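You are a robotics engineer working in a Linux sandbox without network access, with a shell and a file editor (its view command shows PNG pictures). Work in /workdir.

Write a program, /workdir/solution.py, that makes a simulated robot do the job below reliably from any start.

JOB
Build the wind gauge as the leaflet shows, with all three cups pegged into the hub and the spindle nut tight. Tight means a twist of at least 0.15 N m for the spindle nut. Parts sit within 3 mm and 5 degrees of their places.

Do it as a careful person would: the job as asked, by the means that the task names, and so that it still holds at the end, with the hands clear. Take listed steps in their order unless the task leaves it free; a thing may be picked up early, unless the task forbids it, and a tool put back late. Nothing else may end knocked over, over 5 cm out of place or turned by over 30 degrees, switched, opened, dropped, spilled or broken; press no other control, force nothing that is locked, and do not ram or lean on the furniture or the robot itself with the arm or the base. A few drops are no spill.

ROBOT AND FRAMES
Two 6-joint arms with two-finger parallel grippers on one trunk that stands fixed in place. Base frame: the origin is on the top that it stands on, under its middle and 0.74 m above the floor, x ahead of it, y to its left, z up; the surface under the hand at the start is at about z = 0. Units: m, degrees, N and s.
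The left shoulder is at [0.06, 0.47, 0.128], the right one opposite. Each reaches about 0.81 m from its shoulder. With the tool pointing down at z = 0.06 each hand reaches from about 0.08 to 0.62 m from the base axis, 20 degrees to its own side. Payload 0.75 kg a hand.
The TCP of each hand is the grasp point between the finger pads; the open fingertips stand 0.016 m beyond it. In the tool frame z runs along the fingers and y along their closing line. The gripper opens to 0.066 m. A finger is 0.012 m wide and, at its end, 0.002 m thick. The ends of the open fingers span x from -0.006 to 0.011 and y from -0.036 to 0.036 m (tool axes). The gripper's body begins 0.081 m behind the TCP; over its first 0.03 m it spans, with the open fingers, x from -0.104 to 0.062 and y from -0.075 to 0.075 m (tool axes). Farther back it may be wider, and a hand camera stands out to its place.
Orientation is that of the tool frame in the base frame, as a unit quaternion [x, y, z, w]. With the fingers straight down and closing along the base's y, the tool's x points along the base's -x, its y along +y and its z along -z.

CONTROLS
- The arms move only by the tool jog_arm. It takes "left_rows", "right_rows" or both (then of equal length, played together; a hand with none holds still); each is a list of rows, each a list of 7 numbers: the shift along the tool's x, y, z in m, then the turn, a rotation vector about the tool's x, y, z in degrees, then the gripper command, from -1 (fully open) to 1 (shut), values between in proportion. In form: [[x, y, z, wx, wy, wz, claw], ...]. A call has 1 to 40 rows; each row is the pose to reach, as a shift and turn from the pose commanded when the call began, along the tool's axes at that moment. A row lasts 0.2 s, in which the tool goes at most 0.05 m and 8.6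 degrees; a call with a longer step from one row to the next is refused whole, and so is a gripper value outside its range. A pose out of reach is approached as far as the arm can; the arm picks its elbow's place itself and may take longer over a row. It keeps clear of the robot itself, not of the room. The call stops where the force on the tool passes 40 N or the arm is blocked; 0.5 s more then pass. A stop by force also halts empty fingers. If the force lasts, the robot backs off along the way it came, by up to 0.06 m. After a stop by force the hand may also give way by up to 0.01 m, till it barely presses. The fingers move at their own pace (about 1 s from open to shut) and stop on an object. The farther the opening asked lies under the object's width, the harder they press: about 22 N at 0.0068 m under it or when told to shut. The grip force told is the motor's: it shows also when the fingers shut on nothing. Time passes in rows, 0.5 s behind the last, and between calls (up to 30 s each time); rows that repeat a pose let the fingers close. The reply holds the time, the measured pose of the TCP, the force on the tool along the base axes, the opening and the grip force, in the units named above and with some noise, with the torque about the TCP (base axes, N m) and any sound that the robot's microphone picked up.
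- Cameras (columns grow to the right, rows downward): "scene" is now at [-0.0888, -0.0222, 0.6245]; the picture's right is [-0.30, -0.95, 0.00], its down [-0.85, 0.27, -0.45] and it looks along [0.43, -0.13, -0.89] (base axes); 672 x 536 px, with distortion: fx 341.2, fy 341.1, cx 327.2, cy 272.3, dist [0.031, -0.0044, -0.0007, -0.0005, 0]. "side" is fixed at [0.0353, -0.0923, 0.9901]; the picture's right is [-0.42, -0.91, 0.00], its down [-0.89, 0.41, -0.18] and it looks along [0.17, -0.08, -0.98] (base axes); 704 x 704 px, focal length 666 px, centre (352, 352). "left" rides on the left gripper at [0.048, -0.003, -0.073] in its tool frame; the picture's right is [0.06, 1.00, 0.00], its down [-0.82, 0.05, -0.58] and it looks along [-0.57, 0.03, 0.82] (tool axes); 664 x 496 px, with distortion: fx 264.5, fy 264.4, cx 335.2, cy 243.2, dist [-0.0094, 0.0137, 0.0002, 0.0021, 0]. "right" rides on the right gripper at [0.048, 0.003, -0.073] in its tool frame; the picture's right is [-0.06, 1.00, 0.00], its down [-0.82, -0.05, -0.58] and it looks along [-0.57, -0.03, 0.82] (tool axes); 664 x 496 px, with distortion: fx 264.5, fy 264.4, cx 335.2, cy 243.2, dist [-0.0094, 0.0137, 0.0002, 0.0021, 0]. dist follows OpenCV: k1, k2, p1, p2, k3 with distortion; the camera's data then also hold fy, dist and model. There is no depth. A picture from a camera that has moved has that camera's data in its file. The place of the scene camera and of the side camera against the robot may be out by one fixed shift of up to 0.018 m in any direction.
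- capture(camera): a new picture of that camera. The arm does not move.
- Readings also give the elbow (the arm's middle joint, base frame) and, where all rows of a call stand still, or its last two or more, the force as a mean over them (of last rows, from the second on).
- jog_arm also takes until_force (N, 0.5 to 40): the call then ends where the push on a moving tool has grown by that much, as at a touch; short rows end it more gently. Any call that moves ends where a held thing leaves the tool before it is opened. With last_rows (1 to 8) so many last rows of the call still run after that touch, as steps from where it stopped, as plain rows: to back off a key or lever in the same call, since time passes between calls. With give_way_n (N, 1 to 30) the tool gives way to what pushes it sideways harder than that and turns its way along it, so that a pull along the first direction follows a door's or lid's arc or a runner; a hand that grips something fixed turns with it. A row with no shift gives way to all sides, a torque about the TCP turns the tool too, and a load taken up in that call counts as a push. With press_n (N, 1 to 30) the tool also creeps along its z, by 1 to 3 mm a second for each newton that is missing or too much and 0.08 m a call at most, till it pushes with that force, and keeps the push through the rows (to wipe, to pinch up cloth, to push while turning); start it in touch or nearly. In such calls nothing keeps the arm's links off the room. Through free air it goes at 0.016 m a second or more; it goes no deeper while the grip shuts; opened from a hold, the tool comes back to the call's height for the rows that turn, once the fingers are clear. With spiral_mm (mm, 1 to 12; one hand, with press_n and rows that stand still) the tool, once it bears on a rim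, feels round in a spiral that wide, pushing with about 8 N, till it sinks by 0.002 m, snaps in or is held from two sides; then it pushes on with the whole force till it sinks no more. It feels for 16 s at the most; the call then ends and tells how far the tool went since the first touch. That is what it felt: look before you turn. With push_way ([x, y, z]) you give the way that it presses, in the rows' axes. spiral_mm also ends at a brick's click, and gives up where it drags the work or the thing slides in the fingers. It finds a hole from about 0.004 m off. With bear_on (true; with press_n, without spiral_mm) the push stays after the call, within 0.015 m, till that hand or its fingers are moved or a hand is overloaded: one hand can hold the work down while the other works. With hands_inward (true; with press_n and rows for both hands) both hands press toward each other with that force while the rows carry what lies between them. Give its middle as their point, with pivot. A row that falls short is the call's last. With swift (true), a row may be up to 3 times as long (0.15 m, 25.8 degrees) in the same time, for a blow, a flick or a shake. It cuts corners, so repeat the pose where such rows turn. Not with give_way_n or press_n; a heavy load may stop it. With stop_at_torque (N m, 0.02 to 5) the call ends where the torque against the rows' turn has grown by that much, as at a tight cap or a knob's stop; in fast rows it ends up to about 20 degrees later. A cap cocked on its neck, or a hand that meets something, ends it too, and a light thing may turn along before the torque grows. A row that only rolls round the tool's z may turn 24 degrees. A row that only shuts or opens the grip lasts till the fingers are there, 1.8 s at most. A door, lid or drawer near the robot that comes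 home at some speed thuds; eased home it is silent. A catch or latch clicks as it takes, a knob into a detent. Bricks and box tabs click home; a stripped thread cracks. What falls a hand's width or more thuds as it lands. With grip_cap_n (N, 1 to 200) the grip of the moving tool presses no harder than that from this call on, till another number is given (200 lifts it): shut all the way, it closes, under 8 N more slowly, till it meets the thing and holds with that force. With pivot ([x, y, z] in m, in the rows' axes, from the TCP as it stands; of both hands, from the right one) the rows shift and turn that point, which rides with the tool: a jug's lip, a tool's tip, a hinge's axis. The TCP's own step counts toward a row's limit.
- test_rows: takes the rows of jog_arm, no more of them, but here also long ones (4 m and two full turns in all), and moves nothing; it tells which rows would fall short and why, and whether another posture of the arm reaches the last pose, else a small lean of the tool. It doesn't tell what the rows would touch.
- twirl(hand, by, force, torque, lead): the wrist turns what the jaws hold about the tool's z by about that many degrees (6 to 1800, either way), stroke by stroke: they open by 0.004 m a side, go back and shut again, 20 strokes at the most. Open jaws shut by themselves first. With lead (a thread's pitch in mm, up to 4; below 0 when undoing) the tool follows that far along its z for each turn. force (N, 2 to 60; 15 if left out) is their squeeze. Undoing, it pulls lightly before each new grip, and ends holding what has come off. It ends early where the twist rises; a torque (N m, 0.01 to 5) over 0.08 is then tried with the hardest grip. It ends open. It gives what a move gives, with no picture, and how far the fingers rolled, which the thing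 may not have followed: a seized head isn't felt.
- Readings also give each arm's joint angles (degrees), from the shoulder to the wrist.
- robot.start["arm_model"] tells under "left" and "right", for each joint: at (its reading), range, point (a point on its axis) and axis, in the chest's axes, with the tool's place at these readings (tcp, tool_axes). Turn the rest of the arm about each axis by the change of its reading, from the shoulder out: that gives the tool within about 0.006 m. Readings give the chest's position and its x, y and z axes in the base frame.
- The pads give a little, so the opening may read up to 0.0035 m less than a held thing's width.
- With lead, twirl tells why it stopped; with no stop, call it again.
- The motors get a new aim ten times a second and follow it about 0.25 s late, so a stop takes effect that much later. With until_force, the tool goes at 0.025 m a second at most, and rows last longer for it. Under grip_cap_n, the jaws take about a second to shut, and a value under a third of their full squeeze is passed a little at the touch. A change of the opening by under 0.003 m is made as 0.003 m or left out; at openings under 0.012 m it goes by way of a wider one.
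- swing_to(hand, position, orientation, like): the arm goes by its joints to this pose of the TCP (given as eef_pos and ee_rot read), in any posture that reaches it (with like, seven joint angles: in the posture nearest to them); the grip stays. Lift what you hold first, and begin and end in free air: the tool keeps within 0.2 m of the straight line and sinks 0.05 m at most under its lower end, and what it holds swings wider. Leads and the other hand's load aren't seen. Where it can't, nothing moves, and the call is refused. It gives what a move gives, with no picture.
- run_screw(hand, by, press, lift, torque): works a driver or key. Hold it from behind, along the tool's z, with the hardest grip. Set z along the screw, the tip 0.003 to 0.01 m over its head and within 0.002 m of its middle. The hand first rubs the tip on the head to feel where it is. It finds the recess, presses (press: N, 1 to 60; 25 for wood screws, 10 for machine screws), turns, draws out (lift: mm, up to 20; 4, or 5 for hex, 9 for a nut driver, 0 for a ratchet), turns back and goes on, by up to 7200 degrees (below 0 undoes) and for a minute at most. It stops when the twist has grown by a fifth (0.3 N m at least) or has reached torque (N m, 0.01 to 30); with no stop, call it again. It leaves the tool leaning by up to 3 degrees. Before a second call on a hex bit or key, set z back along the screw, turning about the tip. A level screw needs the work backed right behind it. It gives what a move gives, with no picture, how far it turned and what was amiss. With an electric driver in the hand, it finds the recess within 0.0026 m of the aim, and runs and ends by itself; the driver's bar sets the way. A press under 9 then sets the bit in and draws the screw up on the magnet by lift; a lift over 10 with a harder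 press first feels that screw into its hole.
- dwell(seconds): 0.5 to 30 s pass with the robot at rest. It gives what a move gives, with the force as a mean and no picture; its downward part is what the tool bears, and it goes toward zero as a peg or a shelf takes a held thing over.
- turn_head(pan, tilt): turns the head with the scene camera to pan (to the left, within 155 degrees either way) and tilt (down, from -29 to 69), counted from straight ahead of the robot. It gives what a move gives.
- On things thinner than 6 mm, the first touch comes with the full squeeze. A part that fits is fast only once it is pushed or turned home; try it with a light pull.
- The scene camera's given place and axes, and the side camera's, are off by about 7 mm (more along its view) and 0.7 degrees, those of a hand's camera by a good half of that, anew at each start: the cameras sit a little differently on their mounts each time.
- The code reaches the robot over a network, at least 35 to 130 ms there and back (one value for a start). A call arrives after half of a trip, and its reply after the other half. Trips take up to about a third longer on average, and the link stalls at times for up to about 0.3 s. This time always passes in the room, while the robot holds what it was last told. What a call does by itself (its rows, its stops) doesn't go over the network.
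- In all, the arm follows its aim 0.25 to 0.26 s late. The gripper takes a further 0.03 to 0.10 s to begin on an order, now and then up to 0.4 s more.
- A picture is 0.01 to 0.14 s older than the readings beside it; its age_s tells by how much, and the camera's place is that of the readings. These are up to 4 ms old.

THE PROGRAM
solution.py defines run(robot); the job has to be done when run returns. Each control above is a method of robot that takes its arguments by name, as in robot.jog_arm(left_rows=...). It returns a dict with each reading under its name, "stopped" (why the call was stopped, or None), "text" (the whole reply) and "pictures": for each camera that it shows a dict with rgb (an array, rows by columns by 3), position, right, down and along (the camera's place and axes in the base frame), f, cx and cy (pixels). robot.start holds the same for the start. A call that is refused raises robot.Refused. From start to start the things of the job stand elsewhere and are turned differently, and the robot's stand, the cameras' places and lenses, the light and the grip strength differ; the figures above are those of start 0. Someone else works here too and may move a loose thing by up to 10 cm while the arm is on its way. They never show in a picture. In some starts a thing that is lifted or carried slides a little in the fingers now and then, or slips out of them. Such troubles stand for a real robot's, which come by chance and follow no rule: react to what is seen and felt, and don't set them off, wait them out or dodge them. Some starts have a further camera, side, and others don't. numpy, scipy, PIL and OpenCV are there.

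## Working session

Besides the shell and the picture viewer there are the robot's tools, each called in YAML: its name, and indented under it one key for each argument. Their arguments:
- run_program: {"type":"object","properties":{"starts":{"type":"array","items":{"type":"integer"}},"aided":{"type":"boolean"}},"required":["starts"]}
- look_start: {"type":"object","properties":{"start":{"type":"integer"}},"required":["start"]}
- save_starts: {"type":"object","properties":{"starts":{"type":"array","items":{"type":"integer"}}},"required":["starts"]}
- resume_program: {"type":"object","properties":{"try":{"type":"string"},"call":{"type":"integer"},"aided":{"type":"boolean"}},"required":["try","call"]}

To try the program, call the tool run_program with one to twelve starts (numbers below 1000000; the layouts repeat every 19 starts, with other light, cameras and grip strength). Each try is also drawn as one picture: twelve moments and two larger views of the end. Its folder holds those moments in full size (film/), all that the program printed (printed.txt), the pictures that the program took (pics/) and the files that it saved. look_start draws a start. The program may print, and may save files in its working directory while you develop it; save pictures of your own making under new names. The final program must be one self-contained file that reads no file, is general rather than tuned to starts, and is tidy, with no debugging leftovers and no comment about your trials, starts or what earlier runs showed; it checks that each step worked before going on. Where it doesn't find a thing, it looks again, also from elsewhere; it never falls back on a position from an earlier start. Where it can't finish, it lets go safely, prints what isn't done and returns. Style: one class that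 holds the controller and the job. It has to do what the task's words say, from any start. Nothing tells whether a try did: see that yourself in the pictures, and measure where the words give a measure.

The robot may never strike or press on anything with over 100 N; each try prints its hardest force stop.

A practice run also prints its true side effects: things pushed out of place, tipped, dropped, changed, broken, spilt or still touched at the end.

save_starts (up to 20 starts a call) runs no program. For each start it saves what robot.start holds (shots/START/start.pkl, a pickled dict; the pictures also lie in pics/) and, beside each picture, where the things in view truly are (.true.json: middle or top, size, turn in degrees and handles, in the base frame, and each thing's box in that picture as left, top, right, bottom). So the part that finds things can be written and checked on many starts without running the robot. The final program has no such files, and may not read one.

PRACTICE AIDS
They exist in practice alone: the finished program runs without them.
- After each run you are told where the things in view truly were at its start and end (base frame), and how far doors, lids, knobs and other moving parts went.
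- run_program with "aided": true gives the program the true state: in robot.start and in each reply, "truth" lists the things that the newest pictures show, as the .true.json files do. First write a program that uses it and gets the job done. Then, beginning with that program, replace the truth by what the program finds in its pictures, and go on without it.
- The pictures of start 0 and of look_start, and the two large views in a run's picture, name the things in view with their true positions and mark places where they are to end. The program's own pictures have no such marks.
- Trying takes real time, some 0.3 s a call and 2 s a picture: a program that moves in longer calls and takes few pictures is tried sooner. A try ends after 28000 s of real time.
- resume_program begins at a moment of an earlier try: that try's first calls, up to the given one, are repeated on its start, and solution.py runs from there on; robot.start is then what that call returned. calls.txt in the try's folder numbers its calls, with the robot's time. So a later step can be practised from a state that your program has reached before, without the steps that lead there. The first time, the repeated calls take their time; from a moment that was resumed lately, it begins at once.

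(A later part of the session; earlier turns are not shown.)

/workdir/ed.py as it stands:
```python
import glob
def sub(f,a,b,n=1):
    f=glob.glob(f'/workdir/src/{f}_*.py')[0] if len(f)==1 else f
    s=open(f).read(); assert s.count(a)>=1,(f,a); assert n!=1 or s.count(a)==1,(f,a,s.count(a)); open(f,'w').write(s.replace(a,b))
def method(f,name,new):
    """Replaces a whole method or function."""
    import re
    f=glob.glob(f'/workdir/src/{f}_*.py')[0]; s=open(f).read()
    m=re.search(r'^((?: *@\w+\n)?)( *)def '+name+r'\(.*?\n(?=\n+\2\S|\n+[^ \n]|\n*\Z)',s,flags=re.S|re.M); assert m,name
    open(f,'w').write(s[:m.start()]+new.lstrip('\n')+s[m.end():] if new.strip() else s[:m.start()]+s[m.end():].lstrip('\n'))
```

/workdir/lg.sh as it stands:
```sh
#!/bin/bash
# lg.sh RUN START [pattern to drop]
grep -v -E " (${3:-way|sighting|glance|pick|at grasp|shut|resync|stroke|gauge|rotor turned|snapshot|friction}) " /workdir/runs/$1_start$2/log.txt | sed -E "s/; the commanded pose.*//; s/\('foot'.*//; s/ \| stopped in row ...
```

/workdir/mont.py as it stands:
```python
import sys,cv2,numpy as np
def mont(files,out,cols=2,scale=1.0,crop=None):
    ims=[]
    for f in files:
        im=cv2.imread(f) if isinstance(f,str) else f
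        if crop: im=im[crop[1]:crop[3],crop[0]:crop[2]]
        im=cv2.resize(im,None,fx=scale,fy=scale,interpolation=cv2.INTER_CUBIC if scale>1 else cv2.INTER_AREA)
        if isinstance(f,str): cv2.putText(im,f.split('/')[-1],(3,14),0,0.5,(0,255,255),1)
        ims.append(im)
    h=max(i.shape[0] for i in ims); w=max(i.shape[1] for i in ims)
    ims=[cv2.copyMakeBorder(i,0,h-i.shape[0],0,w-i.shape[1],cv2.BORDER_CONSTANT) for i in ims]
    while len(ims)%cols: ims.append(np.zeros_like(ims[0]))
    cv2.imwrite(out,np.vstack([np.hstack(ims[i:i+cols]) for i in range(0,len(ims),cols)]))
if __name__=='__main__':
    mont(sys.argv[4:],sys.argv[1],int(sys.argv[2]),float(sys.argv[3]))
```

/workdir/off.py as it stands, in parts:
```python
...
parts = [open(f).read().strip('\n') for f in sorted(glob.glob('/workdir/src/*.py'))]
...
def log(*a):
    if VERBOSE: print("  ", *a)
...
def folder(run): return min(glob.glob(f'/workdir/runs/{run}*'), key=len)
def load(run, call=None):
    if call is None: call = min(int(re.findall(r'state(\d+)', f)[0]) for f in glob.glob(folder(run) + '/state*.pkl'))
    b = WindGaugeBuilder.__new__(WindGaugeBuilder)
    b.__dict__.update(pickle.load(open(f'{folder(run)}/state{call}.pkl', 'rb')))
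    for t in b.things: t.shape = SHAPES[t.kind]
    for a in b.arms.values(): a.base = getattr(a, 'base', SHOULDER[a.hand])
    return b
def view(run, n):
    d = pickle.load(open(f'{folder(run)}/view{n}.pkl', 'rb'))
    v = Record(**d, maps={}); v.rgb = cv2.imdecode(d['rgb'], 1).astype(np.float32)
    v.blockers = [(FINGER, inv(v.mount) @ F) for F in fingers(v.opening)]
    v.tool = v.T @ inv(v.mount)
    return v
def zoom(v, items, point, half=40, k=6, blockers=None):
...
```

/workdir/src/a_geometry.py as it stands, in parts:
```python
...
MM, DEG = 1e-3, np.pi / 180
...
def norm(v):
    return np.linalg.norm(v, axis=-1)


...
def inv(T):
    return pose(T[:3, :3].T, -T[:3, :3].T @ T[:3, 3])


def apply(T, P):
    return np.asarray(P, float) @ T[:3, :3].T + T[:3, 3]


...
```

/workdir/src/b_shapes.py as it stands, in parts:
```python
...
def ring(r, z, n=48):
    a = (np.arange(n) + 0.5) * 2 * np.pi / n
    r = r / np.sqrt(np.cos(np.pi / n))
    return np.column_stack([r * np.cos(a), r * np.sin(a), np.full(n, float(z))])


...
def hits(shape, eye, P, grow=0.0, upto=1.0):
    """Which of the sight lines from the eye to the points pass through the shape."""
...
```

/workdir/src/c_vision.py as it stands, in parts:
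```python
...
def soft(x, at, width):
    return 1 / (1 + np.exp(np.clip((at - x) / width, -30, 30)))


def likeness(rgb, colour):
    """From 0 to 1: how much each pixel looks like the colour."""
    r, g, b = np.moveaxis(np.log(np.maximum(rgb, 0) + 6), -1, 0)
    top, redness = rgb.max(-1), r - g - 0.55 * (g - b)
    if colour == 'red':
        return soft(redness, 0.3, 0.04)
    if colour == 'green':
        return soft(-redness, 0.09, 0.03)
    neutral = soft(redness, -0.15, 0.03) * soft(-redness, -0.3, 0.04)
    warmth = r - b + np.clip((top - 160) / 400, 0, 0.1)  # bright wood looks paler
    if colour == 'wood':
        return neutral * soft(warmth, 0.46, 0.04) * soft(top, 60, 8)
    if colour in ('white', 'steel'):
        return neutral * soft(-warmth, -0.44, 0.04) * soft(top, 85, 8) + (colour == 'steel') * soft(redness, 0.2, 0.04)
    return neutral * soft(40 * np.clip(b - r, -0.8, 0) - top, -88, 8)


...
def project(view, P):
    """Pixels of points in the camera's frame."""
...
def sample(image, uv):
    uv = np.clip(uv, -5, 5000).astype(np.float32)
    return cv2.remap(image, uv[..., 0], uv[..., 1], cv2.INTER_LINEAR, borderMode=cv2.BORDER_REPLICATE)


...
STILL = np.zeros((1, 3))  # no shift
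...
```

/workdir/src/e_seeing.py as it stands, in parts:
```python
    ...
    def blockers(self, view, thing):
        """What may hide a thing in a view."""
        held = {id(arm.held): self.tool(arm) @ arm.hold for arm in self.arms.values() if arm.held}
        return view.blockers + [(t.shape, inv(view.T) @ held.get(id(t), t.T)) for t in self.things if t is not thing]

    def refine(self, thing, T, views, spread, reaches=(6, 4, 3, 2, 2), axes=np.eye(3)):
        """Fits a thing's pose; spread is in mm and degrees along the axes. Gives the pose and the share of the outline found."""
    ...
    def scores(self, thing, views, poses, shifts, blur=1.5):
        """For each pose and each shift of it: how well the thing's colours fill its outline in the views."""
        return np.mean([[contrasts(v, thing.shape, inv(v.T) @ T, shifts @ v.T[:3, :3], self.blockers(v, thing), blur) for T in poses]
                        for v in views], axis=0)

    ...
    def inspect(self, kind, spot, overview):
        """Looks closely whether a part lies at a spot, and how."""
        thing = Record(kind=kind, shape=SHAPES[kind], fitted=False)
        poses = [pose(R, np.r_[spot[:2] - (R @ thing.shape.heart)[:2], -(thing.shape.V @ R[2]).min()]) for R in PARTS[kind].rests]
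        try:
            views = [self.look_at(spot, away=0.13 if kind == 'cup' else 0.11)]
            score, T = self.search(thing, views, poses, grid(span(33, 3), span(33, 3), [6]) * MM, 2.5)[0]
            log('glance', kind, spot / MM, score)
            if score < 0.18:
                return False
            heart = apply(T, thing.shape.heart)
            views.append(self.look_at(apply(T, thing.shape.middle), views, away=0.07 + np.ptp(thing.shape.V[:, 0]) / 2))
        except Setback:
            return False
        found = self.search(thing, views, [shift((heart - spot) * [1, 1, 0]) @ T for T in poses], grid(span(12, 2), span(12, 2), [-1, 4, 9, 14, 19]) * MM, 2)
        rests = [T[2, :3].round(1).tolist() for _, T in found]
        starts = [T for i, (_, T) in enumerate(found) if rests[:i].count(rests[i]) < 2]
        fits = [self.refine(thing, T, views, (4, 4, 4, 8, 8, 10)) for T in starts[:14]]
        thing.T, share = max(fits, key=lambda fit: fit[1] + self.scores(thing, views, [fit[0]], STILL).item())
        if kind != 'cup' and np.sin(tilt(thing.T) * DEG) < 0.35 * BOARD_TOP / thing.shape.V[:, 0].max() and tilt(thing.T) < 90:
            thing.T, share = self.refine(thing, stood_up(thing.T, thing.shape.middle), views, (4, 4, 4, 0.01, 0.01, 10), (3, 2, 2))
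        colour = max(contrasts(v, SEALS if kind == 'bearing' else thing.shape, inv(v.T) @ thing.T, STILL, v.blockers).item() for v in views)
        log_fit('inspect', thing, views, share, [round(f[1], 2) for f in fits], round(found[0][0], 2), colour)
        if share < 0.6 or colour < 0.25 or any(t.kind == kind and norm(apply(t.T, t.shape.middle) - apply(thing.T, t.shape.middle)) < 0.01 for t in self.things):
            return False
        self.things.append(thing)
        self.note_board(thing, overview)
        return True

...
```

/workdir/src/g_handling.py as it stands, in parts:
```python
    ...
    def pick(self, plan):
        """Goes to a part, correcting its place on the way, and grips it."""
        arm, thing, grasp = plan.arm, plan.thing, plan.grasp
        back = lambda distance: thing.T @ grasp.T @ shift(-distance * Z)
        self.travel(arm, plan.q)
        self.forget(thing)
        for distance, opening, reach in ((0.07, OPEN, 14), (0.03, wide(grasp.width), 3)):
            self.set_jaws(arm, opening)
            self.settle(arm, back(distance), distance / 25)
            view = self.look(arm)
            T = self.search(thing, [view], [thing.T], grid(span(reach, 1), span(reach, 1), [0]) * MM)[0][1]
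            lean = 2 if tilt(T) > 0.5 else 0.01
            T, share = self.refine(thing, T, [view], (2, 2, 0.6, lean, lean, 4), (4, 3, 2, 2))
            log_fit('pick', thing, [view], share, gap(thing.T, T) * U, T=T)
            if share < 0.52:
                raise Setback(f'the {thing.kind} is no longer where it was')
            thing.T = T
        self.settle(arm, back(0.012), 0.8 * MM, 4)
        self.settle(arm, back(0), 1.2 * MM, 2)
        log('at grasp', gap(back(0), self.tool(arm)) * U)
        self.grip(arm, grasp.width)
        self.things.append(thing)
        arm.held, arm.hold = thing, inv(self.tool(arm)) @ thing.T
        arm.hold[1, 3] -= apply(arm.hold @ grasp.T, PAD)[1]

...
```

run_program:
  starts: [35,24,20,21,22,23,25,26,27,34,30,33]
  aided: false

```text
start 35: the program ran to its end; ended at 1087 s after 630 calls; force stops 0; side effects: none; picture: runs/031_start35/film.png
truly, at the start (base frame, m): ball bearing middle [0.182, -0.366, 0.013], turned -122.0 degrees; rotor hub middle [0.332, -0.28, 0.024], turned -90.0 degrees; wind cup middle [0.195, 0.028, 0.009], turned -114.0 degrees; wind cup middle [0.311, 0.167, 0.033], turned -93.0 degrees; wind cup middle [0.388, 0.18, 0.019], turned 119.0 degrees; rain cap middle [0.111, -0.271, 0.006], turned 179.0 degrees; spindle nut middle [0.139, -0.111, 0.007], turned -158.0 degrees; wind gauge foot middle [0.337, -0.05, 0.076], turned -90.0 degrees; wind gauge cup board middle [0.309, 0.173, 0.015], turned -92.0 degrees; wind gauge hub board middle [0.337, -0.29, 0.012], turned -90.0 degrees; wind gauge leaflet middle [0.606, -0.074, 0.133], turned -91.0 degrees
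truly, at the end (base frame, m): ball bearing middle [0.337, -0.05, 0.087], turned 88.0 degrees; rotor hub middle [0.337, -0.05, 0.11], turned 30.0 degrees; wind cup middle [0.327, -0.114, 0.118], turned -90.0 degrees; wind cup middle [0.286, -0.01, 0.119], turned 150.0 degrees; wind cup middle [0.397, -0.026, 0.119], turned 30.0 degrees; rain cap middle [0.337, -0.05, 0.131], turned -32.0 degrees; spindle nut middle [0.337, -0.05, 0.145], turned 85.0 degrees; wind gauge hub board middle [0.337, -0.29, 0.012], turned -90.0 degrees; wind gauge cup board middle [0.309, 0.174, 0.015], turned -92.0 degrees
Setback: the hub is no longer where it was
Setback: the fingers did not get hold
The wind gauge is built and its nut is tight.

start 24: the program ran to its end; ended at 1126 s after 602 calls; force stops 0; side effects: none; picture: runs/031_start24/film.png
truly, at the start (base frame, m): ball bearing middle [0.29, -0.168, 0.007], turned -16.0 degrees; rotor hub middle [0.282, -0.28, 0.024], turned -90.0 degrees; wind cup middle [0.199, 0.295, 0.01], turned 177.0 degrees; wind cup middle [0.278, 0.184, 0.033], turned -96.0 degrees; wind cup middle [0.133, 0.148, 0.015], turned -53.0 degrees; rain cap middle [0.401, 0.02, 0.006], turned 5.0 degrees; spindle nut middle [0.066, -0.112, 0.007], turned 179.0 degrees; wind gauge cup board middle [0.277, 0.19, 0.015], turned -96.0 degrees; wind gauge foot middle [0.287, -0.05, 0.076], turned -90.0 degrees; wind gauge hub board middle [0.287, -0.29, 0.012], turned -90.0 degrees; wind gauge leaflet middle [0.56, -0.046, 0.133], turned -89.0 degrees
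truly, at the end (base frame, m): ball bearing middle [0.287, -0.051, 0.087], turned -62.0 degrees; rotor hub middle [0.287, -0.051, 0.11], turned -85.0 degrees; wind cup middle [0.345, -0.022, 0.119], turned 35.0 degrees; wind cup middle [0.234, -0.015, 0.119], turned 155.0 degrees; wind cup middle [0.283, -0.115, 0.118], turned -85.0 degrees; rain cap middle [0.287, -0.051, 0.131], turned 67.0 degrees; spindle nut middle [0.287, -0.051, 0.145], turned 171.0 degrees; wind gauge hub board middle [0.287, -0.29, 0.012], turned -90.0 degrees; wind gauge cup board middle [0.276, 0.19, 0.015], turned -96.0 degrees
The wind gauge is built and its nut is tight.

start 20: the program ran to its end; ended at 1053 s after 537 calls; force stops 0; side effects: none; picture: runs/031_start20/film.png
truly, at the start (base frame, m): ball bearing middle [0.351, -0.15, 0.007], turned 91.0 degrees; rotor hub middle [0.314, -0.285, 0.024], turned -88.0 degrees; wind cup middle [0.124, -0.034, 0.009], turned -36.0 degrees; wind cup middle [0.339, 0.184, 0.033], turned -90.0 degrees; wind cup middle [0.458, 0.234, 0.024], turned 33.0 degrees; rain cap middle [0.206, -0.296, 0.014], turned 141.0 degrees; spindle nut middle [0.199, -0.16, 0.007], turned -16.0 degrees; wind gauge foot middle [0.337, -0.05, 0.076], turned -90.0 degrees; wind gauge hub board middle [0.319, -0.295, 0.012], turned -88.0 degrees; wind gauge cup board middle [0.337, 0.19, 0.015], turned -90.0 degrees; wind gauge leaflet middle [0.602, -0.05, 0.133], turned -90.0 degrees
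truly, at the end (base frame, m): ball bearing middle [0.337, -0.05, 0.087], turned 107.0 degrees; rotor hub middle [0.337, -0.051, 0.11], turned 158.0 degrees; wind cup middle [0.336, -0.115, 0.118], turned -82.0 degrees; wind cup middle [0.281, -0.018, 0.118], turned 158.0 degrees; wind cup middle [0.393, -0.019, 0.119], turned 38.0 degrees; rain cap middle [0.336, -0.051, 0.131], turned -132.0 degrees; spindle nut middle [0.337, -0.05, 0.145], turned -96.0 degrees; wind gauge hub board middle [0.319, -0.295, 0.012], turned -88.0 degrees; wind gauge cup board middle [0.338, 0.19, 0.015], turned -90.0 degrees
The wind gauge is built and its nut is tight.

start 21: the program ran to its end; ended at 946 s after 520 calls; force stops 0; side effects: none; picture: runs/031_start21/film.png
truly, at the start (base frame, m): ball bearing middle [0.226, -0.191, 0.007], turned 125.0 degrees; rotor hub middle [0.325, -0.373, 0.024], turned -94.0 degrees; wind cup middle [0.214, -0.031, 0.009], turned 17.0 degrees; wind cup middle [0.34, 0.066, 0.033], turned -92.0 degrees; wind cup middle [0.292, 0.24, 0.009], turned -179.0 degrees; rain cap middle [0.451, -0.428, 0.014], turned 167.0 degrees; spindle nut middle [0.307, -0.568, 0.007], turned -64.0 degrees; wind gauge hub board middle [0.329, -0.383, 0.012], turned -94.0 degrees; wind gauge foot middle [0.337, -0.15, 0.076], turned -90.0 degrees; wind gauge leaflet middle [0.602, -0.15, 0.133], turned -90.0 degrees; wind gauge cup board middle [0.338, 0.072, 0.015], turned -92.0 degrees
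truly, at the end (base frame, m): ball bearing middle [0.338, -0.15, 0.087], turned -150.0 degrees; rotor hub middle [0.337, -0.149, 0.11], turned -165.0 degrees; wind cup middle [0.376, -0.201, 0.118], turned -45.0 degrees; wind cup middle [0.273, -0.157, 0.119], turned -165.0 degrees; wind cup middle [0.363, -0.09, 0.119], turned 75.0 degrees; rain cap middle [0.338, -0.149, 0.131], turned 24.0 degrees; spindle nut middle [0.337, -0.15, 0.145], turned -27.0 degrees; wind gauge hub board middle [0.329, -0.383, 0.012], turned -94.0 degrees; wind gauge foot middle [0.337, -0.15, 0.076], turned -90.0 degrees; wind gauge cup board middle [0.337, 0.071, 0.015], turned -92.0 degrees
The wind gauge is built and its nut is tight.

start 22: the program ran to its end; ended at 1002 s after 565 calls; force stops 0; side effects: none; picture: runs/031_start22/film.png
truly, at the start (base frame, m): ball bearing middle [0.239, -0.215, 0.015], turned -172.0 degrees; rotor hub middle [0.332, -0.28, 0.024], turned -90.0 degrees; wind cup middle [0.227, 0.039, 0.009], turned 13.0 degrees; wind cup middle [0.339, 0.184, 0.033], turned -90.0 degrees; wind cup middle [0.18, 0.169, 0.015], turned 11.0 degrees; rain cap middle [0.247, -0.429, 0.006], turned -19.0 degrees; spindle nut middle [0.183, -0.161, 0.007], turned 20.0 degrees; wind gauge foot middle [0.337, -0.05, 0.076], turned -90.0 degrees; wind gauge cup board middle [0.337, 0.19, 0.015], turned -90.0 degrees; wind gauge hub board middle [0.337, -0.29, 0.012], turned -90.0 degrees; wind gauge leaflet middle [0.612, -0.061, 0.133], turned -89.0 degrees
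truly, at the end (base frame, m): ball bearing middle [0.337, -0.05, 0.087], turned -111.0 degrees; rotor hub middle [0.337, -0.05, 0.11], turned -155.0 degrees; wind cup middle [0.384, -0.095, 0.119], turned -35.0 degrees; wind cup middle [0.353, 0.012, 0.119], turned 85.0 degrees; wind cup middle [0.276, -0.069, 0.119], turned -155.0 degrees; rain cap middle [0.337, -0.05, 0.131], turned 25.0 degrees; spindle nut middle [0.337, -0.05, 0.145], turned 25.0 degrees; wind gauge hub board middle [0.337, -0.29, 0.012], turned -90.0 degrees; wind gauge cup board middle [0.339, 0.188, 0.015], turned -90.0 degrees
The wind gauge is built and its nut is tight.

start 23: the program ran to its end; ended at 1086 s after 592 calls; force stops 0; side effects: none; picture: runs/031_start23/film.png
truly, at the start (base frame, m): ball bearing middle [0.398, -0.479, 0.007], turned -78.0 degrees; rotor hub middle [0.332, -0.33, 0.024], turned -90.0 degrees; wind cup middle [0.15, -0.022, 0.009], turned -40.0 degrees; wind cup middle [0.339, 0.134, 0.033], turned -90.0 degrees; wind cup middle [0.275, 0.254, 0.009], turned 177.0 degrees; rain cap middle [0.419, -0.291, 0.014], turned 30.0 degrees; spindle nut middle [0.171, -0.196, 0.007], turned -179.0 degrees; wind gauge foot middle [0.337, -0.1, 0.076], turned -90.0 degrees; wind gauge cup board middle [0.337, 0.14, 0.015], turned -90.0 degrees; wind gauge hub board middle [0.337, -0.34, 0.012], turned -90.0 degrees; wind gauge leaflet middle [0.606, -0.117, 0.133], turned -88.0 degrees
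truly, at the end (base frame, m): ball bearing middle [0.338, -0.099, 0.087], turned -16.0 degrees; rotor hub middle [0.337, -0.1, 0.11], turned -99.0 degrees; wind cup middle [0.318, -0.162, 0.118], turned -99.0 degrees; wind cup middle [0.294, -0.052, 0.119], turned 141.0 degrees; wind cup middle [0.4, -0.086, 0.119], turned 21.0 degrees; rain cap middle [0.338, -0.1, 0.131], turned 110.0 degrees; spindle nut middle [0.337, -0.1, 0.145], turned 81.0 degrees; wind gauge hub board middle [0.337, -0.34, 0.012], turned -90.0 degrees; wind gauge cup board middle [0.337, 0.139, 0.015], turned -90.0 degrees; wind gauge foot middle [0.337, -0.1, 0.076], turned -90.0 degrees
Setback: the bearing is no longer where it was
The wind gauge is built and its nut is tight.

start 25: the program ran to its end; ended at 1334 s after 729 calls; force stops 0; side effects: none; picture: runs/031_start25/film.png
truly, at the start (base frame, m): ball bearing middle [0.229, -0.104, 0.007], turned -113.0 degrees; rotor hub middle [0.323, -0.396, 0.024], turned -101.0 degrees; wind cup middle [0.287, -0.028, 0.009], turned 57.0 degrees; wind cup middle [0.339, 0.084, 0.033], turned -90.0 degrees; wind cup middle [0.41, -0.049, 0.009], turned -18.0 degrees; rain cap middle [0.417, -0.383, 0.014], turned 157.0 degrees; spindle nut middle [0.239, -0.178, 0.007], turned 95.0 degrees; wind gauge cup board middle [0.337, 0.09, 0.015], turned -90.0 degrees; wind gauge foot middle [0.337, -0.15, 0.076], turned -90.0 degrees; wind gauge hub board middle [0.326, -0.407, 0.012], turned -101.0 degrees; wind gauge leaflet middle [0.602, -0.15, 0.133], turned -90.0 degrees
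truly, at the end (base frame, m): ball bearing middle [0.337, -0.15, 0.087], turned -90.0 degrees; rotor hub middle [0.337, -0.15, 0.11], turned -108.0 degrees; wind cup middle [0.402, -0.146, 0.118], turned 12.0 degrees; wind cup middle [0.308, -0.208, 0.119], turned -108.0 degrees; wind cup middle [0.301, -0.097, 0.119], turned 132.0 degrees; rain cap middle [0.337, -0.15, 0.131], turned 63.0 degrees; spindle nut middle [0.337, -0.15, 0.145], turned 74.0 degrees; wind gauge hub board middle [0.326, -0.407, 0.012], turned -101.0 degrees; wind gauge foot middle [0.337, -0.15, 0.076], turned -90.0 degrees; wind gauge cup board middle [0.335, 0.09, 0.015], turned -90.0 degrees
Setback: the hub slipped out of the fingers
Setback: the hub had to be put down for a better hold
Setback: the hub had to be put down for a better hold
The wind gauge is built and its nut is tight.

start 26: the program ran to its end; ended at 967 s after 554 calls; force stops 0; side effects: none; picture: runs/031_start26/film.png
truly, at the start (base frame, m): ball bearing middle [0.388, -0.368, 0.015], turned -90.0 degrees; rotor hub middle [0.326, -0.368, 0.024], turned -91.0 degrees; wind cup middle [0.248, -0.105, 0.009], turned 82.0 degrees; wind cup middle [0.339, 0.084, 0.033], turned -90.0 degrees; wind cup middle [0.148, 0.121, 0.009], turned -79.0 degrees; rain cap middle [0.269, -0.53, 0.006], turned 161.0 degrees; spindle nut middle [0.192, -0.318, 0.015], turned -153.0 degrees; wind gauge hub board middle [0.33, -0.379, 0.012], turned -91.0 degrees; wind gauge foot middle [0.337, -0.15, 0.076], turned -90.0 degrees; wind gauge leaflet middle [0.604, -0.154, 0.133], turned -91.0 degrees
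truly, at the end (base frame, m): ball bearing middle [0.337, -0.15, 0.087], turned -105.0 degrees; rotor hub middle [0.337, -0.15, 0.11], turned -97.0 degrees; wind cup middle [0.399, -0.134, 0.119], turned 23.0 degrees; wind cup middle [0.32, -0.212, 0.119], turned -97.0 degrees; wind cup middle [0.292, -0.104, 0.119], turned 143.0 degrees; rain cap middle [0.337, -0.15, 0.131], turned -5.0 degrees; spindle nut middle [0.337, -0.15, 0.145], turned 131.0 degrees; wind gauge hub board middle [0.33, -0.379, 0.012], turned -91.0 degrees; wind gauge foot middle [0.337, -0.15, 0.076], turned -90.0 degrees; wind gauge cup board middle [0.336, 0.09, 0.015], turned -90.0 degrees
Setback: the hub is no longer where it was
The wind gauge is built and its nut is tight.

start 27: the program ran to its end; ended at 1012 s after 568 calls; force stops 0; side effects: none; picture: runs/031_start27/film.png
truly, at the start (base frame, m): ball bearing middle [0.406, -0.304, 0.015], turned -168.0 degrees; rotor hub middle [0.332, -0.28, 0.024], turned -90.0 degrees; wind cup middle [0.216, 0.05, 0.009], turned 147.0 degrees; wind cup middle [0.339, 0.184, 0.033], turned -90.0 degrees; wind cup middle [0.071, 0.118, 0.009], turned 66.0 degrees; rain cap middle [0.315, -0.416, 0.006], turned -14.0 degrees; spindle nut middle [0.18, -0.357, 0.011], turned -53.0 degrees; wind gauge foot middle [0.337, -0.05, 0.076], turned -90.0 degrees; wind gauge cup board middle [0.337, 0.19, 0.015], turned -90.0 degrees; wind gauge hub board middle [0.337, -0.29, 0.012], turned -90.0 degrees; wind gauge leaflet middle [0.603, -0.075, 0.133], turned -90.0 degrees
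truly, at the end (base frame, m): ball bearing middle [0.337, -0.05, 0.087], turned 163.0 degrees; rotor hub middle [0.337, -0.05, 0.11], turned 61.0 degrees; wind cup middle [0.273, -0.042, 0.119], turned -179.0 degrees; wind cup middle [0.362, -0.11, 0.119], turned -59.0 degrees; wind cup middle [0.376, 0.001, 0.119], turned 61.0 degrees; rain cap middle [0.337, -0.05, 0.131], turned 155.0 degrees; spindle nut middle [0.18, -0.357, 0.011], turned -53.0 degrees; wind gauge hub board middle [0.337, -0.29, 0.012], turned -90.0 degrees; wind gauge cup board middle [0.336, 0.189, 0.015], turned -90.0 degrees
Setback: the nut is no longer where it was
Setback: the nut is no longer where it was
Setback: the nut is no longer where it was
Setback: the nut is no longer where it was
Setback: the nut is no longer where it was
Setback: the nut is no longer where it was
Setback: the nut is no longer where it was
Setback: the nut is no longer where it was
Not done: fitting the nut, tightening the nut

start 34: the program ran to its end; ended at 1067 s after 601 calls; force stops 0; side effects: none; picture: runs/031_start34/film.png
truly, at the start (base frame, m): ball bearing middle [0.452, -0.064, 0.007], turned 123.0 degrees; rotor hub middle [0.31, -0.317, 0.024], turned -89.0 degrees; wind cup middle [0.381, 0.053, 0.012], turned -102.0 degrees; wind cup middle [0.311, 0.121, 0.033], turned -86.0 degrees; wind cup middle [0.125, 0.058, 0.009], turned -64.0 degrees; rain cap middle [0.228, -0.321, 0.014], turned 139.0 degrees; spindle nut middle [0.183, -0.097, 0.007], turned 5.0 degrees; wind gauge cup board middle [0.309, 0.127, 0.015], turned -86.0 degrees; wind gauge foot middle [0.337, -0.1, 0.076], turned -90.0 degrees; wind gauge hub board middle [0.315, -0.327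, 0.012], turned -89.0 degrees; wind gauge leaflet middle [0.598, -0.092, 0.133], turned -91.0 degrees
truly, at the end (base frame, m): ball bearing middle [0.337, -0.1, 0.087], turned -121.0 degrees; rotor hub middle [0.337, -0.1, 0.11], turned 154.0 degrees; wind cup middle [0.395, -0.072, 0.119], turned 34.0 degrees; wind cup middle [0.332, -0.164, 0.119], turned -86.0 degrees; wind cup middle [0.284, -0.063, 0.119], turned 154.0 degrees; rain cap middle [0.337, -0.1, 0.131], turned 107.0 degrees; spindle nut middle [0.337, -0.1, 0.145], turned -178.0 degrees; wind gauge hub board middle [0.315, -0.327, 0.012], turned -89.0 degrees; wind gauge cup board middle [0.307, 0.126, 0.015], turned -86.0 degrees; wind gauge foot middle [0.337, -0.1, 0.076], turned -90.0 degrees
The wind gauge is built and its nut is tight.

start 30: the program ran to its end; ended at 1058 s after 553 calls; force stops 0; side effects: none; picture: runs/031_start30/film.png
truly, at the start (base frame, m): ball bearing middle [0.349, -0.375, 0.013], turned -37.0 degrees; rotor hub middle [0.275, -0.279, 0.024], turned -90.0 degrees; wind cup middle [0.235, 0.043, 0.009], turned -20.0 degrees; wind cup middle [0.289, 0.184, 0.033], turned -90.0 degrees; wind cup middle [0.152, 0.13, 0.015], turned 44.0 degrees; rain cap middle [0.158, -0.146, 0.006], turned 172.0 degrees; spindle nut middle [0.249, -0.444, 0.007], turned -80.0 degrees; wind gauge hub board middle [0.28, -0.289, 0.012], turned -90.0 degrees; wind gauge cup board middle [0.287, 0.19, 0.015], turned -90.0 degrees; wind gauge foot middle [0.287, -0.05, 0.076], turned -90.0 degrees; wind gauge leaflet middle [0.562, -0.066, 0.133], turned -89.0 degrees
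truly, at the end (base frame, m): ball bearing middle [0.287, -0.049, 0.087], turned -90.0 degrees; rotor hub middle [0.287, -0.049, 0.11], turned -148.0 degrees; wind cup middle [0.227, -0.075, 0.119], turned -148.0 degrees; wind cup middle [0.338, -0.088, 0.118], turned -28.0 degrees; wind cup middle [0.295, 0.015, 0.118], turned 92.0 degrees; rain cap middle [0.287, -0.049, 0.131], turned 157.0 degrees; spindle nut middle [0.287, -0.05, 0.145], turned -159.0 degrees; wind gauge hub board middle [0.28, -0.289, 0.012], turned -90.0 degrees; wind gauge cup board middle [0.285, 0.191, 0.015], turned -90.0 degrees
Setback: the bearing is no longer where it was
The wind gauge is built and its nut is tight.

start 33: the program ran to its end; ended at 1164 s after 632 calls; force stops 0; side effects: none; picture: runs/031_start33/film.png
truly, at the start (base frame, m): ball bearing middle [0.346, -0.152, 0.007], turned 53.0 degrees; rotor hub middle [0.315, -0.29, 0.024], turned -82.0 degrees; wind cup middle [0.157, 0.152, 0.012], turned -118.0 degrees; wind cup middle [0.328, 0.169, 0.033], turned -91.0 degrees; wind cup middle [0.372, 0.072, 0.009], turned -178.0 degrees; rain cap middle [0.257, -0.217, 0.012], turned 109.0 degrees; spindle nut middle [0.302, -0.39, 0.011], turned -136.0 degrees; wind gauge foot middle [0.337, -0.05, 0.076], turned -90.0 degrees; wind gauge cup board middle [0.326, 0.175, 0.015], turned -90.0 degrees; wind gauge hub board middle [0.322, -0.299, 0.012], turned -82.0 degrees; wind gauge leaflet middle [0.607, -0.043, 0.133], turned -88.0 degrees
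truly, at the end (base frame, m): ball bearing middle [0.337, -0.05, 0.087], turned -163.0 degrees; rotor hub middle [0.337, -0.05, 0.11], turned 29.0 degrees; wind cup middle [0.398, -0.027, 0.119], turned 29.0 degrees; wind cup middle [0.288, -0.008, 0.119], turned 149.0 degrees; wind cup middle [0.326, -0.113, 0.119], turned -91.0 degrees; rain cap middle [0.337, -0.05, 0.131], turned -128.0 degrees; spindle nut middle [0.337, -0.05, 0.145], turned 1.0 degrees; wind gauge hub board middle [0.322, -0.299, 0.012], turned -82.0 degrees; wind gauge cup board middle [0.325, 0.175, 0.015], turned -90.0 degrees
Setback: the bearing is no longer where it was
Setback: the cap slipped out of the fingers
The wind gauge is built and its nut is tight.
```

```bash
cd /workdir; grep -E "nut" runs/031_start27/log.txt | grep -v -E "confirm|snapshot" | cut -c1-170 | head -40; ls runs/031_start27/o*pick* | tail -4
```

```text
83 glance nut [ 172.5 -347.5   12. ] 0.43
86 inspect nut at [ 179.3 -352.6    9.4] tilt 45 share 0.86 [0.86 0.55 0.43 0.46 0.43 0.35 0.63 0.48 0.43 0.44] 0.52 0.58
404 plan nut right 8.26 8.39 [ 70.4 -16.6 138.9 -15.6  73.6  52.4] [ 0.6  0.3 -0.8]
408 pick nut at [ 179.8 -352.6    9.4] tilt 45 share 0.47 [ 0.5 -0.1 -0.  -0.3  0.1 -1. ]
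408 SETBACK the nut is no longer where it was
421 glance nut [ 172.5 -347.5   12. ] 0.46
424 inspect nut at [ 179.4 -352.4    9.7] tilt 45 share 0.65 [0.65 0.55 0.48 0.51 0.36 0.40 0.35 0.26 0.38 0.42] 0.55 0.59
424 plan nut right 8.15 8.33 [ 69.7 -17.2 139.  -15.2  73.3  52.2] [ 0.6  0.3 -0.8]
426 pick nut at [ 179.2 -352.3    9.7] tilt 45 share 0.44 [-0.2 -0.   0.  -0.2  0.  -0.8]
426 SETBACK the nut is no longer where it was
439 glance nut [ 172.5 -347.5   12. ] 0.50
442 inspect nut at [ 178.9 -352.1    9.9] tilt 44 share 0.57 [0.57 0.38 0.48 0.39 0.40 0.35 0.37 0.29 0.33 0.40] 0.48 0.51
446 glance nut [  55. -695.   12.] 0.00
450 glance nut [  12.5 -360.    12. ] 0.35
454 inspect nut at [  15.5 -370.2   11.1] tilt 87 share 0.28 [0.24 0.28 0.23 0.26 0.20 0.21 0.14 0.22 0.20 0.19] 0.29 0.31
457 glance nut [  82.5 -665.    12. ] 0.00
463 glance nut [ 180. -340.   12.] 0.47
467 inspect nut at [ 178.8 -352.    10.2] tilt 44 share 0.70 [0.70 0.34 0.43 0.41 0.37 0.36 0.32 0.35 0.41 0.36] 0.51 0.53
467 plan nut right 7.91 8.19 [ 68.9 -16.7 138.4 -14.6  73.7  52.2] [ 0.6  0.3 -0.8]
471 pick nut at [ 179.2 -352.2   10.2] tilt 44 share 0.44 [ 0.4 -0.2  0.  -0.1  0.  -0.7]
471 SETBACK the nut is no longer where it was
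484 glance nut [ 172.5 -347.5   12. ] 0.53
487 inspect nut at [ 179.3 -352.4    9.9] tilt 45 share 0.80 [0.80 0.62 0.43 0.43 0.49 0.33 0.40 0.41 0.34 0.33] 0.55 0.56
487 plan nut right 7.88 8.20 [ 70.  -16.9 138.9 -15.3  73.5  52.7] [ 0.6  0.3 -0.8]
489 pick nut at [ 179.1 -352.2    9.9] tilt 45 share 0.46 [-0.3  0.2  0.  -0.1  0.2 -0.4]
489 SETBACK the nut is no longer where it was
502 glance nut [ 172.5 -347.5   12. ] 0.44
506 inspect nut at [ 179.2 -352.1   10.3] tilt 44 share 0.89 [0.89 0.48 0.44 0.49 0.48 0.42 0.50 0.46 0.45 0.30] 0.54 0.65
506 plan nut right 6.67 7.05 [ 68.6 -17.7 139.  -14.5  73.2  51.9] [ 0.6  0.3 -0.8]
509 pick nut at [ 179.2 -352.1   10.3] tilt 44 share 0.46 [ 0.  -0.1 -0.  -0.2  0.1 -0.7]
509 SETBACK the nut is no longer where it was
522 glance nut [ 172.5 -347.5   12. ] 0.56
525 inspect nut at [ 179.3 -352.4    9. ] tilt 44 share 0.89 [0.44 0.37 0.46 0.57 0.89 0.54 0.55 0.54 0.55 0.57] 0.56 0.58
525 plan nut right 12.04 12.48 [ 61.1 -24.9 142.7 -10.3  68.8  52.5] [ 0.6  0.2 -0.8]
528 pick nut at [ 180.3 -352.6    8.9] tilt 44 share 0.41 [ 0.9 -0.2 -0.  -0.1 -0.1 -0.4]
528 SETBACK the nut is no longer where it was
541 glance nut [ 172.5 -347.5   12. ] 0.54
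544 inspect nut at [ 178.9 -352.3    9.2] tilt 44 share 0.75 [0.56 0.50 0.75 0.47 0.42 0.44 0.39 0.43 0.51 0.46] 0.47 0.54
544 plan nut right 8.64 8.97 [ 68.9 -16.4 138.4 -14.6  73.6  52.2] [ 0.6  0.3 -0.8]
547 pick nut at [ 179.4 -352.5    9.2] tilt 44 share 0.42 [ 0.5 -0.3  0.  -0.2  0.1 -0.8]
runs/031_start27/o0509_pick0.jpg
runs/031_start27/o0528_pick0.jpg
runs/031_start27/o0547_pick0.jpg
runs/031_start27/o0566_pick0.jpg
```

```bash
cd /workdir && cat > t51.py <<'E'
from off import *
from mont import mont
b=load('031_start27'); nut=b.parts('nut',False)[0]; ims=[]
for n in (408,83,86,439,442,528):
    v=view('031_start27',n); p=apply(nut.T,nut.shape.middle)
    ims+= [zoom(v,[(nut.shape,nut.T)],p,50,4)]
    if n==408:
        ims+=[zoom(v,[],p,50,4)]; w=Record(**v.__dict__); w.rgb=np.dstack([likeness(v.rgb,'black')*255]*3); ims+=[zoom(w,[],p,50,4)]
mont(ims,'v/a.jpg',4,1)
E
python3 t51.py
```

```text
(no output)
```

View /workdir/v/a.jpg

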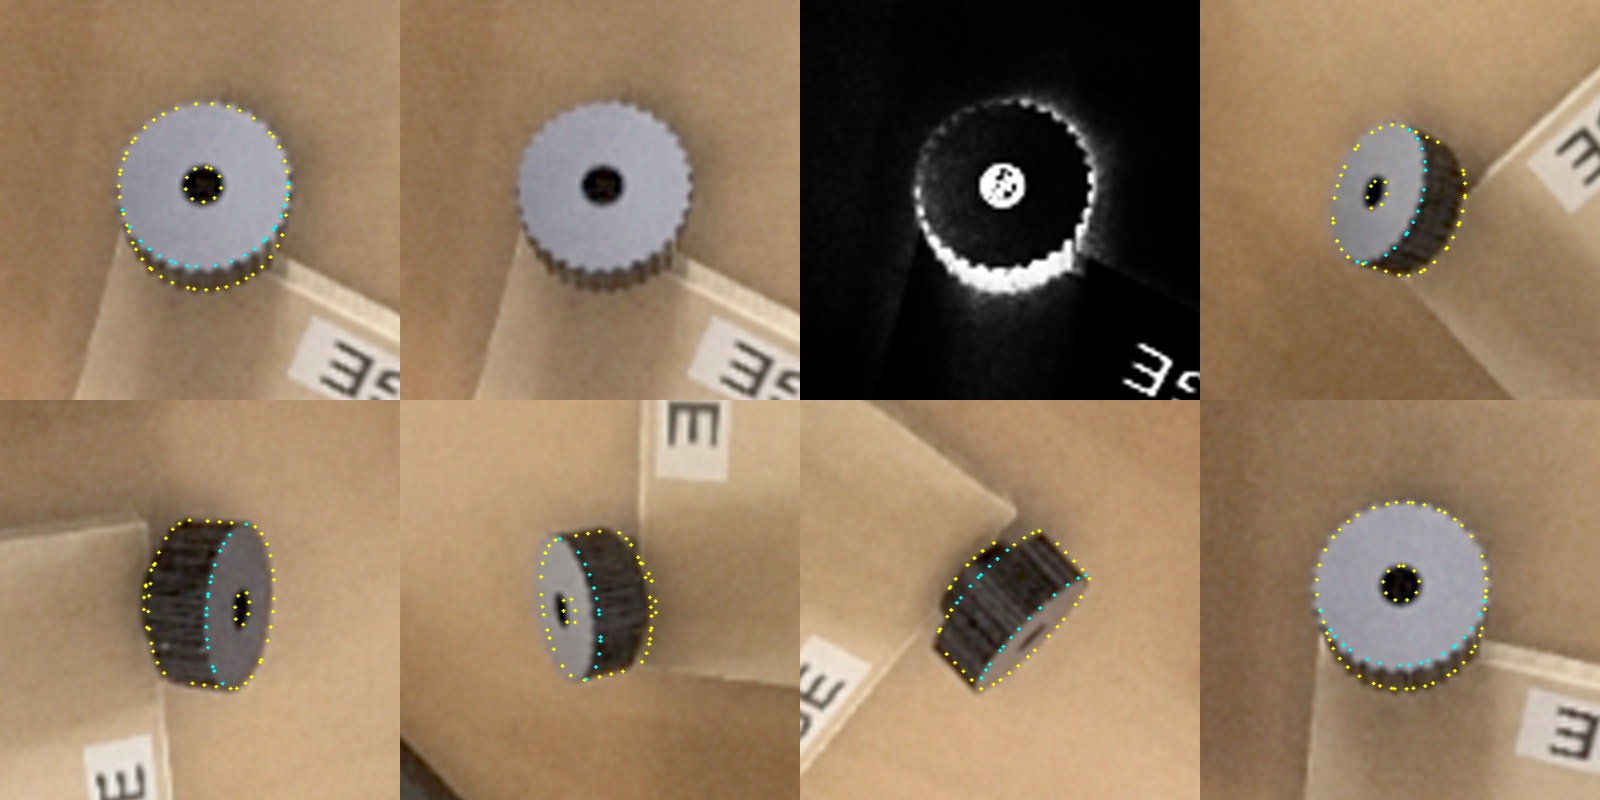

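```bash
cd /workdir && grep -h -B1 "no longer where" runs/02[67]*/log.txt runs/031_start{35,23,26,30,33}/log.txt | grep pick | sed -E 's/ at .*share/ share/' | cut -c1-60; echo; grep -h " pick " runs/02[67]*/log.txt runs/031*/log.txt | sed -E 's/^[0-9]+ pick (\w+) .*share ([0-9.]+).*/\1 \2/' | awk '$2<0.68' | sort | tr '\n' ';'; cat > t52.py <<'E'
from off import *
rows=[]
for run in sorted(glob.glob('runs/02[67]_start*')+glob.glob('runs/031_start*')):
    run=run.split('/')[1]; b=load(run); n0=min(int(re.findall(r'state(\d+)', f)[0]) for f in glob.glob(folder(run) + '/state*.pkl'))
    ns=sorted(int(re.findall(r'view(\d+)',f)[0]) for f in glob.glob(folder(run)+'/view*.pkl'))
    picks=[int(l.split()[0]) for l in open(folder(run)+'/log.txt') if re.match(r'\d+ pick (nut|hub)',l)]
    for n in [n for n in ns if 45<n<=n0 or n in picks]:
        v=view(run,n)
        for t in b.things:
            if t.kind in('nut','hub'):
                pts=apply(t.T,(ring(7.5,14,16) if t.kind=='nut' else ring(8,30.3,16))*MM)
                C=apply(inv(v.T),pts); uv=project(v,C); ok=(C[:,2]>0.05)&(norm(C)<0.25)&(uv>3).all(1)&(uv<np.array(v.rgb.shape[1::-1])-3).all(1)
                for s,M in b.blockers(v,t): ok&=~hits(s,inv(M)[:3,3],apply(inv(M),C),4*MM,0.97)
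                if ok.sum()>12:
                    c=np.median(sample(v.rgb,uv[ok][None])[0],0); r,g,bl=np.log(c+6)
                    if r-bl<0.4: rows.append((c.max(),r-bl,r-g-.55*(g-bl),t.kind,run,n))
print(len(rows))
for r in sorted(rows)[-22:]: print('%.0f %.2f %.2f %s %s %d'%r)
E
python3 t52.py
```

```text
412 pick cup share 0.48 [-0.5  1.2  0.7  0.6 -0.8 -0.4]
490 pick cap share 0.03 [ 2.9 -2.4  0.  -0.  -0.  -0. ]
472 pick nut share 0.23 [-1.6  1.7 -0.   0.   0.   0. ]
591 pick cup share 0.08 [-1.   8.2 -0.1  0.1  0.1  0.1]
464 pick cap share 0.00 [-2.  3.  0.  0.  0. -0.]
545 pick nut share 0.00 [-3.  3.  0.  0.  0.  0.]
411 pick bearing share 0.07 [-8.6  6.7  0.1 -0.   0.  -0.1]
716 pick bearing share 0.06 [-7.1  5.8  0.   0.   0.  -0.1]
932 pick bearing share 0.20 [ 1.9  7.5 -0.  -0.  -0.  -0.5]
956 pick bearing share 0.07 [-8.2 12.4  0.   0.   0.  -0. ]
1029 pick bearing share 0.08 [-5.2 13.8  0.   0.   0.   0. ]
1061 pick bearing share 0.14 [ 1.2  2.   0.   0.   0.  -0.1]
1103 pick bearing share 0.04 [0.9 0.3 0.  0.  0.  0.1]
154 pick hub share 0.00 [-2.9  0.6  0.   0.  -0.  -0.1]
95 pick bearing share 0.01 [ 1.4 -0.1  0.   0.  -0.  -0. ]
145 pick hub share 0.00 [13.9 -1.   0.   0.  -0.  -0.2]
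96 pick bearing share 0.02 [-1.2 -2.   0.  -0.  -0.  -0. ]
97 pick bearing share 0.00 [-2. -3.  0.  0. -0. -0.]

bearing 0.00;bearing 0.01;bearing 0.02;bearing 0.04;bearing 0.06;bearing 0.07;bearing 0.07;bearing 0.08;bearing 0.14;bearing 0.20;cap 0.00;cap 0.03;cup 0.08;cup 0.48;cup 0.56;cup 0.57;cup 0.59;cup 0.61;cup 0.63;cup 0.64;cup 0.66;cup 0.67;hub 0.00;hub 0.00;hub 0.60;nut 0.00;nut 0.23;nut 0.41;nut 0.42;nut 0.43;nut 0.44;nut 0.44;nut 0.46;nut 0.46;nut 0.47;nut 0.63;nut 0.64;310
75 0.21 0.07 hub 027_start13 73
75 0.23 0.06 hub 027_start5 94
76 0.13 0.00 hub 027_start14 79
77 0.04 0.06 nut 027_start18 85
77 0.14 0.06 hub 026_start7 100
78 0.15 0.12 nut 031_start24 89
79 0.26 0.09 hub 031_start25 67
81 0.12 0.06 hub 027_start10 92
84 0.08 0.06 hub 026_start3 93
86 0.25 0.09 hub 026_start7 103
86 0.23 0.06 hub 031_start30 67
104 -0.01 0.04 nut 031_start27 83
107 0.21 0.07 hub 026_start4 74
128 -0.10 0.05 nut 031_start27 489
130 -0.08 0.08 nut 031_start27 528
131 -0.10 0.08 nut 031_start27 408
131 -0.10 0.05 nut 031_start27 509
132 -0.10 0.05 nut 031_start27 426
132 -0.08 0.06 nut 031_start27 547
133 -0.08 0.05 nut 031_start27 471
134 -0.09 0.05 nut 031_start27 566
153 0.12 0.05 hub 027_start9 83
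```

```bash
cd /workdir && cat > e8.py <<'E'
from ed import *
sub('c',"""    return neutral * soft(40 * np.clip(b - r, -0.8, 0) - top, -88, 8)
""","""    glare = soft(b - r, 0, 0.025) * soft(-top, -190, 10)  # on black, it is a cool grey
    return neutral * np.maximum(soft(40 * np.clip(b - r, -0.8, 0) - top, -88, 8), glare)
""")
sub('g',"if share < 0.52:","if share < max(0.5 - 0.05 * self.setbacks, 0.3):")
sub('e',"if share < 0.6 or colour < 0.25","if share < 0.55 or colour < 0.25")
E
python3 e8.py; cat > t51.py <<'E'
from off import *
b=load('031_start27'); nut=b.parts('nut',False)[0]
for n in (408,426,471,528):
    v=view('031_start27',n); print(n,b.refine(nut,nut.T,[v],(2,2,.6,2,2,4),(4,3,2,2))[1], b.scores(nut,[v],[nut.T],STILL))
E
python3 t51.py; p(){ echo "== $1"; W=150 ./lg.sh 031 $1 "sighting|resync|snapshot|stroke|way|glance|rotor turned|gauge|confirm" | awk -v a=$2 -v b=$3 '$1>=a && $1<=b'; }; p 35 145 215; p 25 140 330
```

```text
408 0.9013143413683886 [[0.7]]
426 0.8913835209096749 [[0.6]]
471 0.9067371710971 [[0.7]]
528 0.847853380115588 [[0.6]]
== 35
147 plan hub right 0.00 0.00 [ 34.3  -1.5 113.9   0.   67.7  49.3] [ 0.  0. -1.]
149 pick hub at [ 327.9 -281.5   20.3] tilt 0 share 0.95 [-0.6 -0.5  0.  -0.   0.  -0.2]
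154 pick hub at [ 325.  -280.9   20.3] tilt 0 share 0.00 [-2.9  0.6  0.   0.  -0.  -0.1]
154 SETBACK the hub is no longer where it was
171 inspect hub at [ 239.2 -266.4   20.8] tilt 0 share 0.91 [0.90 0.70 0.27 0.31 0.35 0.35 0.32 0.27 0.35 0.28 0.20 0.27 0.22 0.19] 0.65 0.71
171 plan hub right 0.05 0.09 [ 47.8 -12.1 125.2   0.   66.9  47.8] [ 0.  0. -1.]
173 pick hub at [ 239.2 -266.8   20.8] tilt 0 share 0.89 [-0.  -0.4 -0.   0.   0.  -0.3]
178 pick hub at [ 239.2 -266.5   21.2] tilt 0 share 0.89 [-0.   0.2  0.5 -0.   0.   0.4]
184 at grasp [-1.5 -1.7 -1.3 -0.3  0.3 -0.1]
185 shut 19.20
187 load hub at [ 240.  -267.1   52.4] tilt 0 share 0.86 [-0.7  0.4 -0.2 -0.2  0.2 -0.4]
193 load hub at [362.2 -78.8 188.6] tilt 0 share 0.89 [ 0.1  0.1 -0.1  0.1  0.3  0. ]
202 over [334.5 -54.1 193.1]
== 25
145 plan hub right 0.00 0.00 [ 15.2 -12.  125.1   0.   67.   86.6] [ 0.  0. -1.]
147 pick hub at [ 321.  -395.4   22.3] tilt 0 share 0.95 [-0.   0.7 -0.1  0.   0.   0.1]
150 pick hub at [ 321.  -395.7   22.4] tilt 0 share 0.91 [-0.1 -0.2  0.1  0.   0.  -0.1]
152 at grasp [ 0.2 -0.2 -0.1  0.   0.2 -0.2]
153 shut 19.20
155 load hub at [ 321.4 -395.5   53. ] tilt 0 share 0.89 [-0.3  1.  -0.1 -0.  -0.4  0.4]
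157 TEXT jog_arm heard: thud | stopped in row 9 (right hand): the held thing left the tool
157 SETBACK the hub slipped out of the fingers
175 inspect hub at [ 273.9 -306.    14.3] tilt 179 share 0.77 [0.77 0.63 0.20 0.26 0.17 0.26 0.30 0.20 0.21 0.20 0.24 0.19 0.19 0.23] 0.44 0.65
175 plan hub right 40.31 inf [  11.2   21.9  102.4   25.9   98.3 -150.2] [ 0.4 -0.7  0.6]
177 pick hub at [ 272.6 -305.9   14.4] tilt 179 share 0.71 [-1.  -0.2  0.   1.   1.2 -0.3]
182 pick hub at [ 272.5 -306.4   14.7] tilt 179 share 0.60 [-0.  -0.3  0.4 -0.3  0.4 -0.3]
184 at grasp [ 0.6  0.6  0.6  0.1 -0.1 -0.3]
185 shut 56.40
187 load hub at [ 274.5 -305.3   46.5] tilt 179 share 0.54 [ 0.2  0.8 -0.6  1.4 -0.1 -0.1]
189 load hub at [ 261.1 -353.2   96.7] tilt 83 share 0.31 [-0.8  0.1  7.7 -0.4  1.8 -0.4]
200 inspect hub at [ 263.  -337.8   21.6] tilt 180 share 0.80 [0.80 0.70 0.25 0.25 0.23 0.24 0.24 0.26 0.25 0.28 0.25 0.25 0.21 0.28] 0.40 0.59
200 SETBACK the hub had to be put down for a better hold
207 plan hub right 40.60 inf [ 87.   -8.1 143.8 -46.7  75.5 138.2] [-0.4  0.7  0.6]
211 pick hub at [ 265.1 -339.3   22. ] tilt 179 share 0.85 [ 1.8 -1.5  0.4 -0.2 -1.2  0.5]
214 pick hub at [ 264.3 -338.9   22.7] tilt 179 share 0.85 [-0.8  0.5  0.7 -0.1  0.1  0.5]
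219 at grasp [ 0.2  0.9 -0.3  0.2 -0.1  0.5]
220 shut 56.40
222 load hub at [ 263.7 -339.5   45.3] tilt 178 share 0.50 [ 6.9  0.1  4.7  0.4 -0.6  1.2]
225 load hub at [ 258.3 -352.7   98.6] tilt 85 share 0.76 [-0.1  0.7  0.6  0.2 -0.1 -0.4]
236 inspect hub at [ 258.1 -354.4   33.4] tilt 95 share 0.79 [0.79 0.62 0.69 0.58 0.22 0.19 0.22 0.24 0.19 0.21 0.19 0.22 0.23 0.22] 0.57 0.62
236 SETBACK the hub had to be put down for a better hold
243 plan hub right 8.42 8.75 [ 77.4  12.3 123.3 -34.6  90.5 150.8] [ 0.6 -0.  -0.8]
246 pick hub at [ 261.9 -359.4   34.2] tilt 96 share 0.78 [ 3.7 -5.   1.2 -0.7 -1.2  0.1]
250 pick hub at [ 261.4 -357.9   34.6] tilt 97 share 0.74 [-0.7  1.4  0.5 -0.8  0.1 -1.2]
253 at grasp [-0.3  0.2  0.1  0.  -0.1 -0. ]
254 shut 19.20
256 load hub at [ 262.8 -359.9   65.2] tilt 97 share 0.82 [-1.6  0.8  1.8 -0.8 -0.4  0.1]
260 load hub at [ 304. -125.  188.] tilt 1 share 0.91 [ 0.4  0.3 -0.8 -0.1  0.2  0.5]
267 over [ 331.4 -144.6  193.7]
271 blocked 52.88 48.50
272 TEXT jog_arm the right tool went since the first touch: [-0.001, -0.0014, -0.0128]
272 felt [-0.4 -1.9 40.2  0.  -1.4 -0.3]
274 blocked 39.33 34.17
275 TEXT jog_arm the right tool went since the first touch: [-0.0015, 0.0003, -0.0172]
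275 felt [-1.3  0.3 22.3 -0.2 -0.3 -0.1]
277 blocked 13.64 10.28
277 lowered hub 13.64
286 load hub at [ 345.1 -190.3  188.1] tilt 1 share 0.80 [-1.2  0.3 -0.5  0.1 -1.3 -0.3]
295 over [ 333.7 -159.2  193.8]
312 lowered hub 0.70
321 room cup 0.39 0.51
321 room cup 2.18 []
325 pick cup at [407.7 -48.8   8.4] tilt 89 share 0.85 [ 0.2  0.2 -0.4 -0.3 -0.8 -0.3]
```

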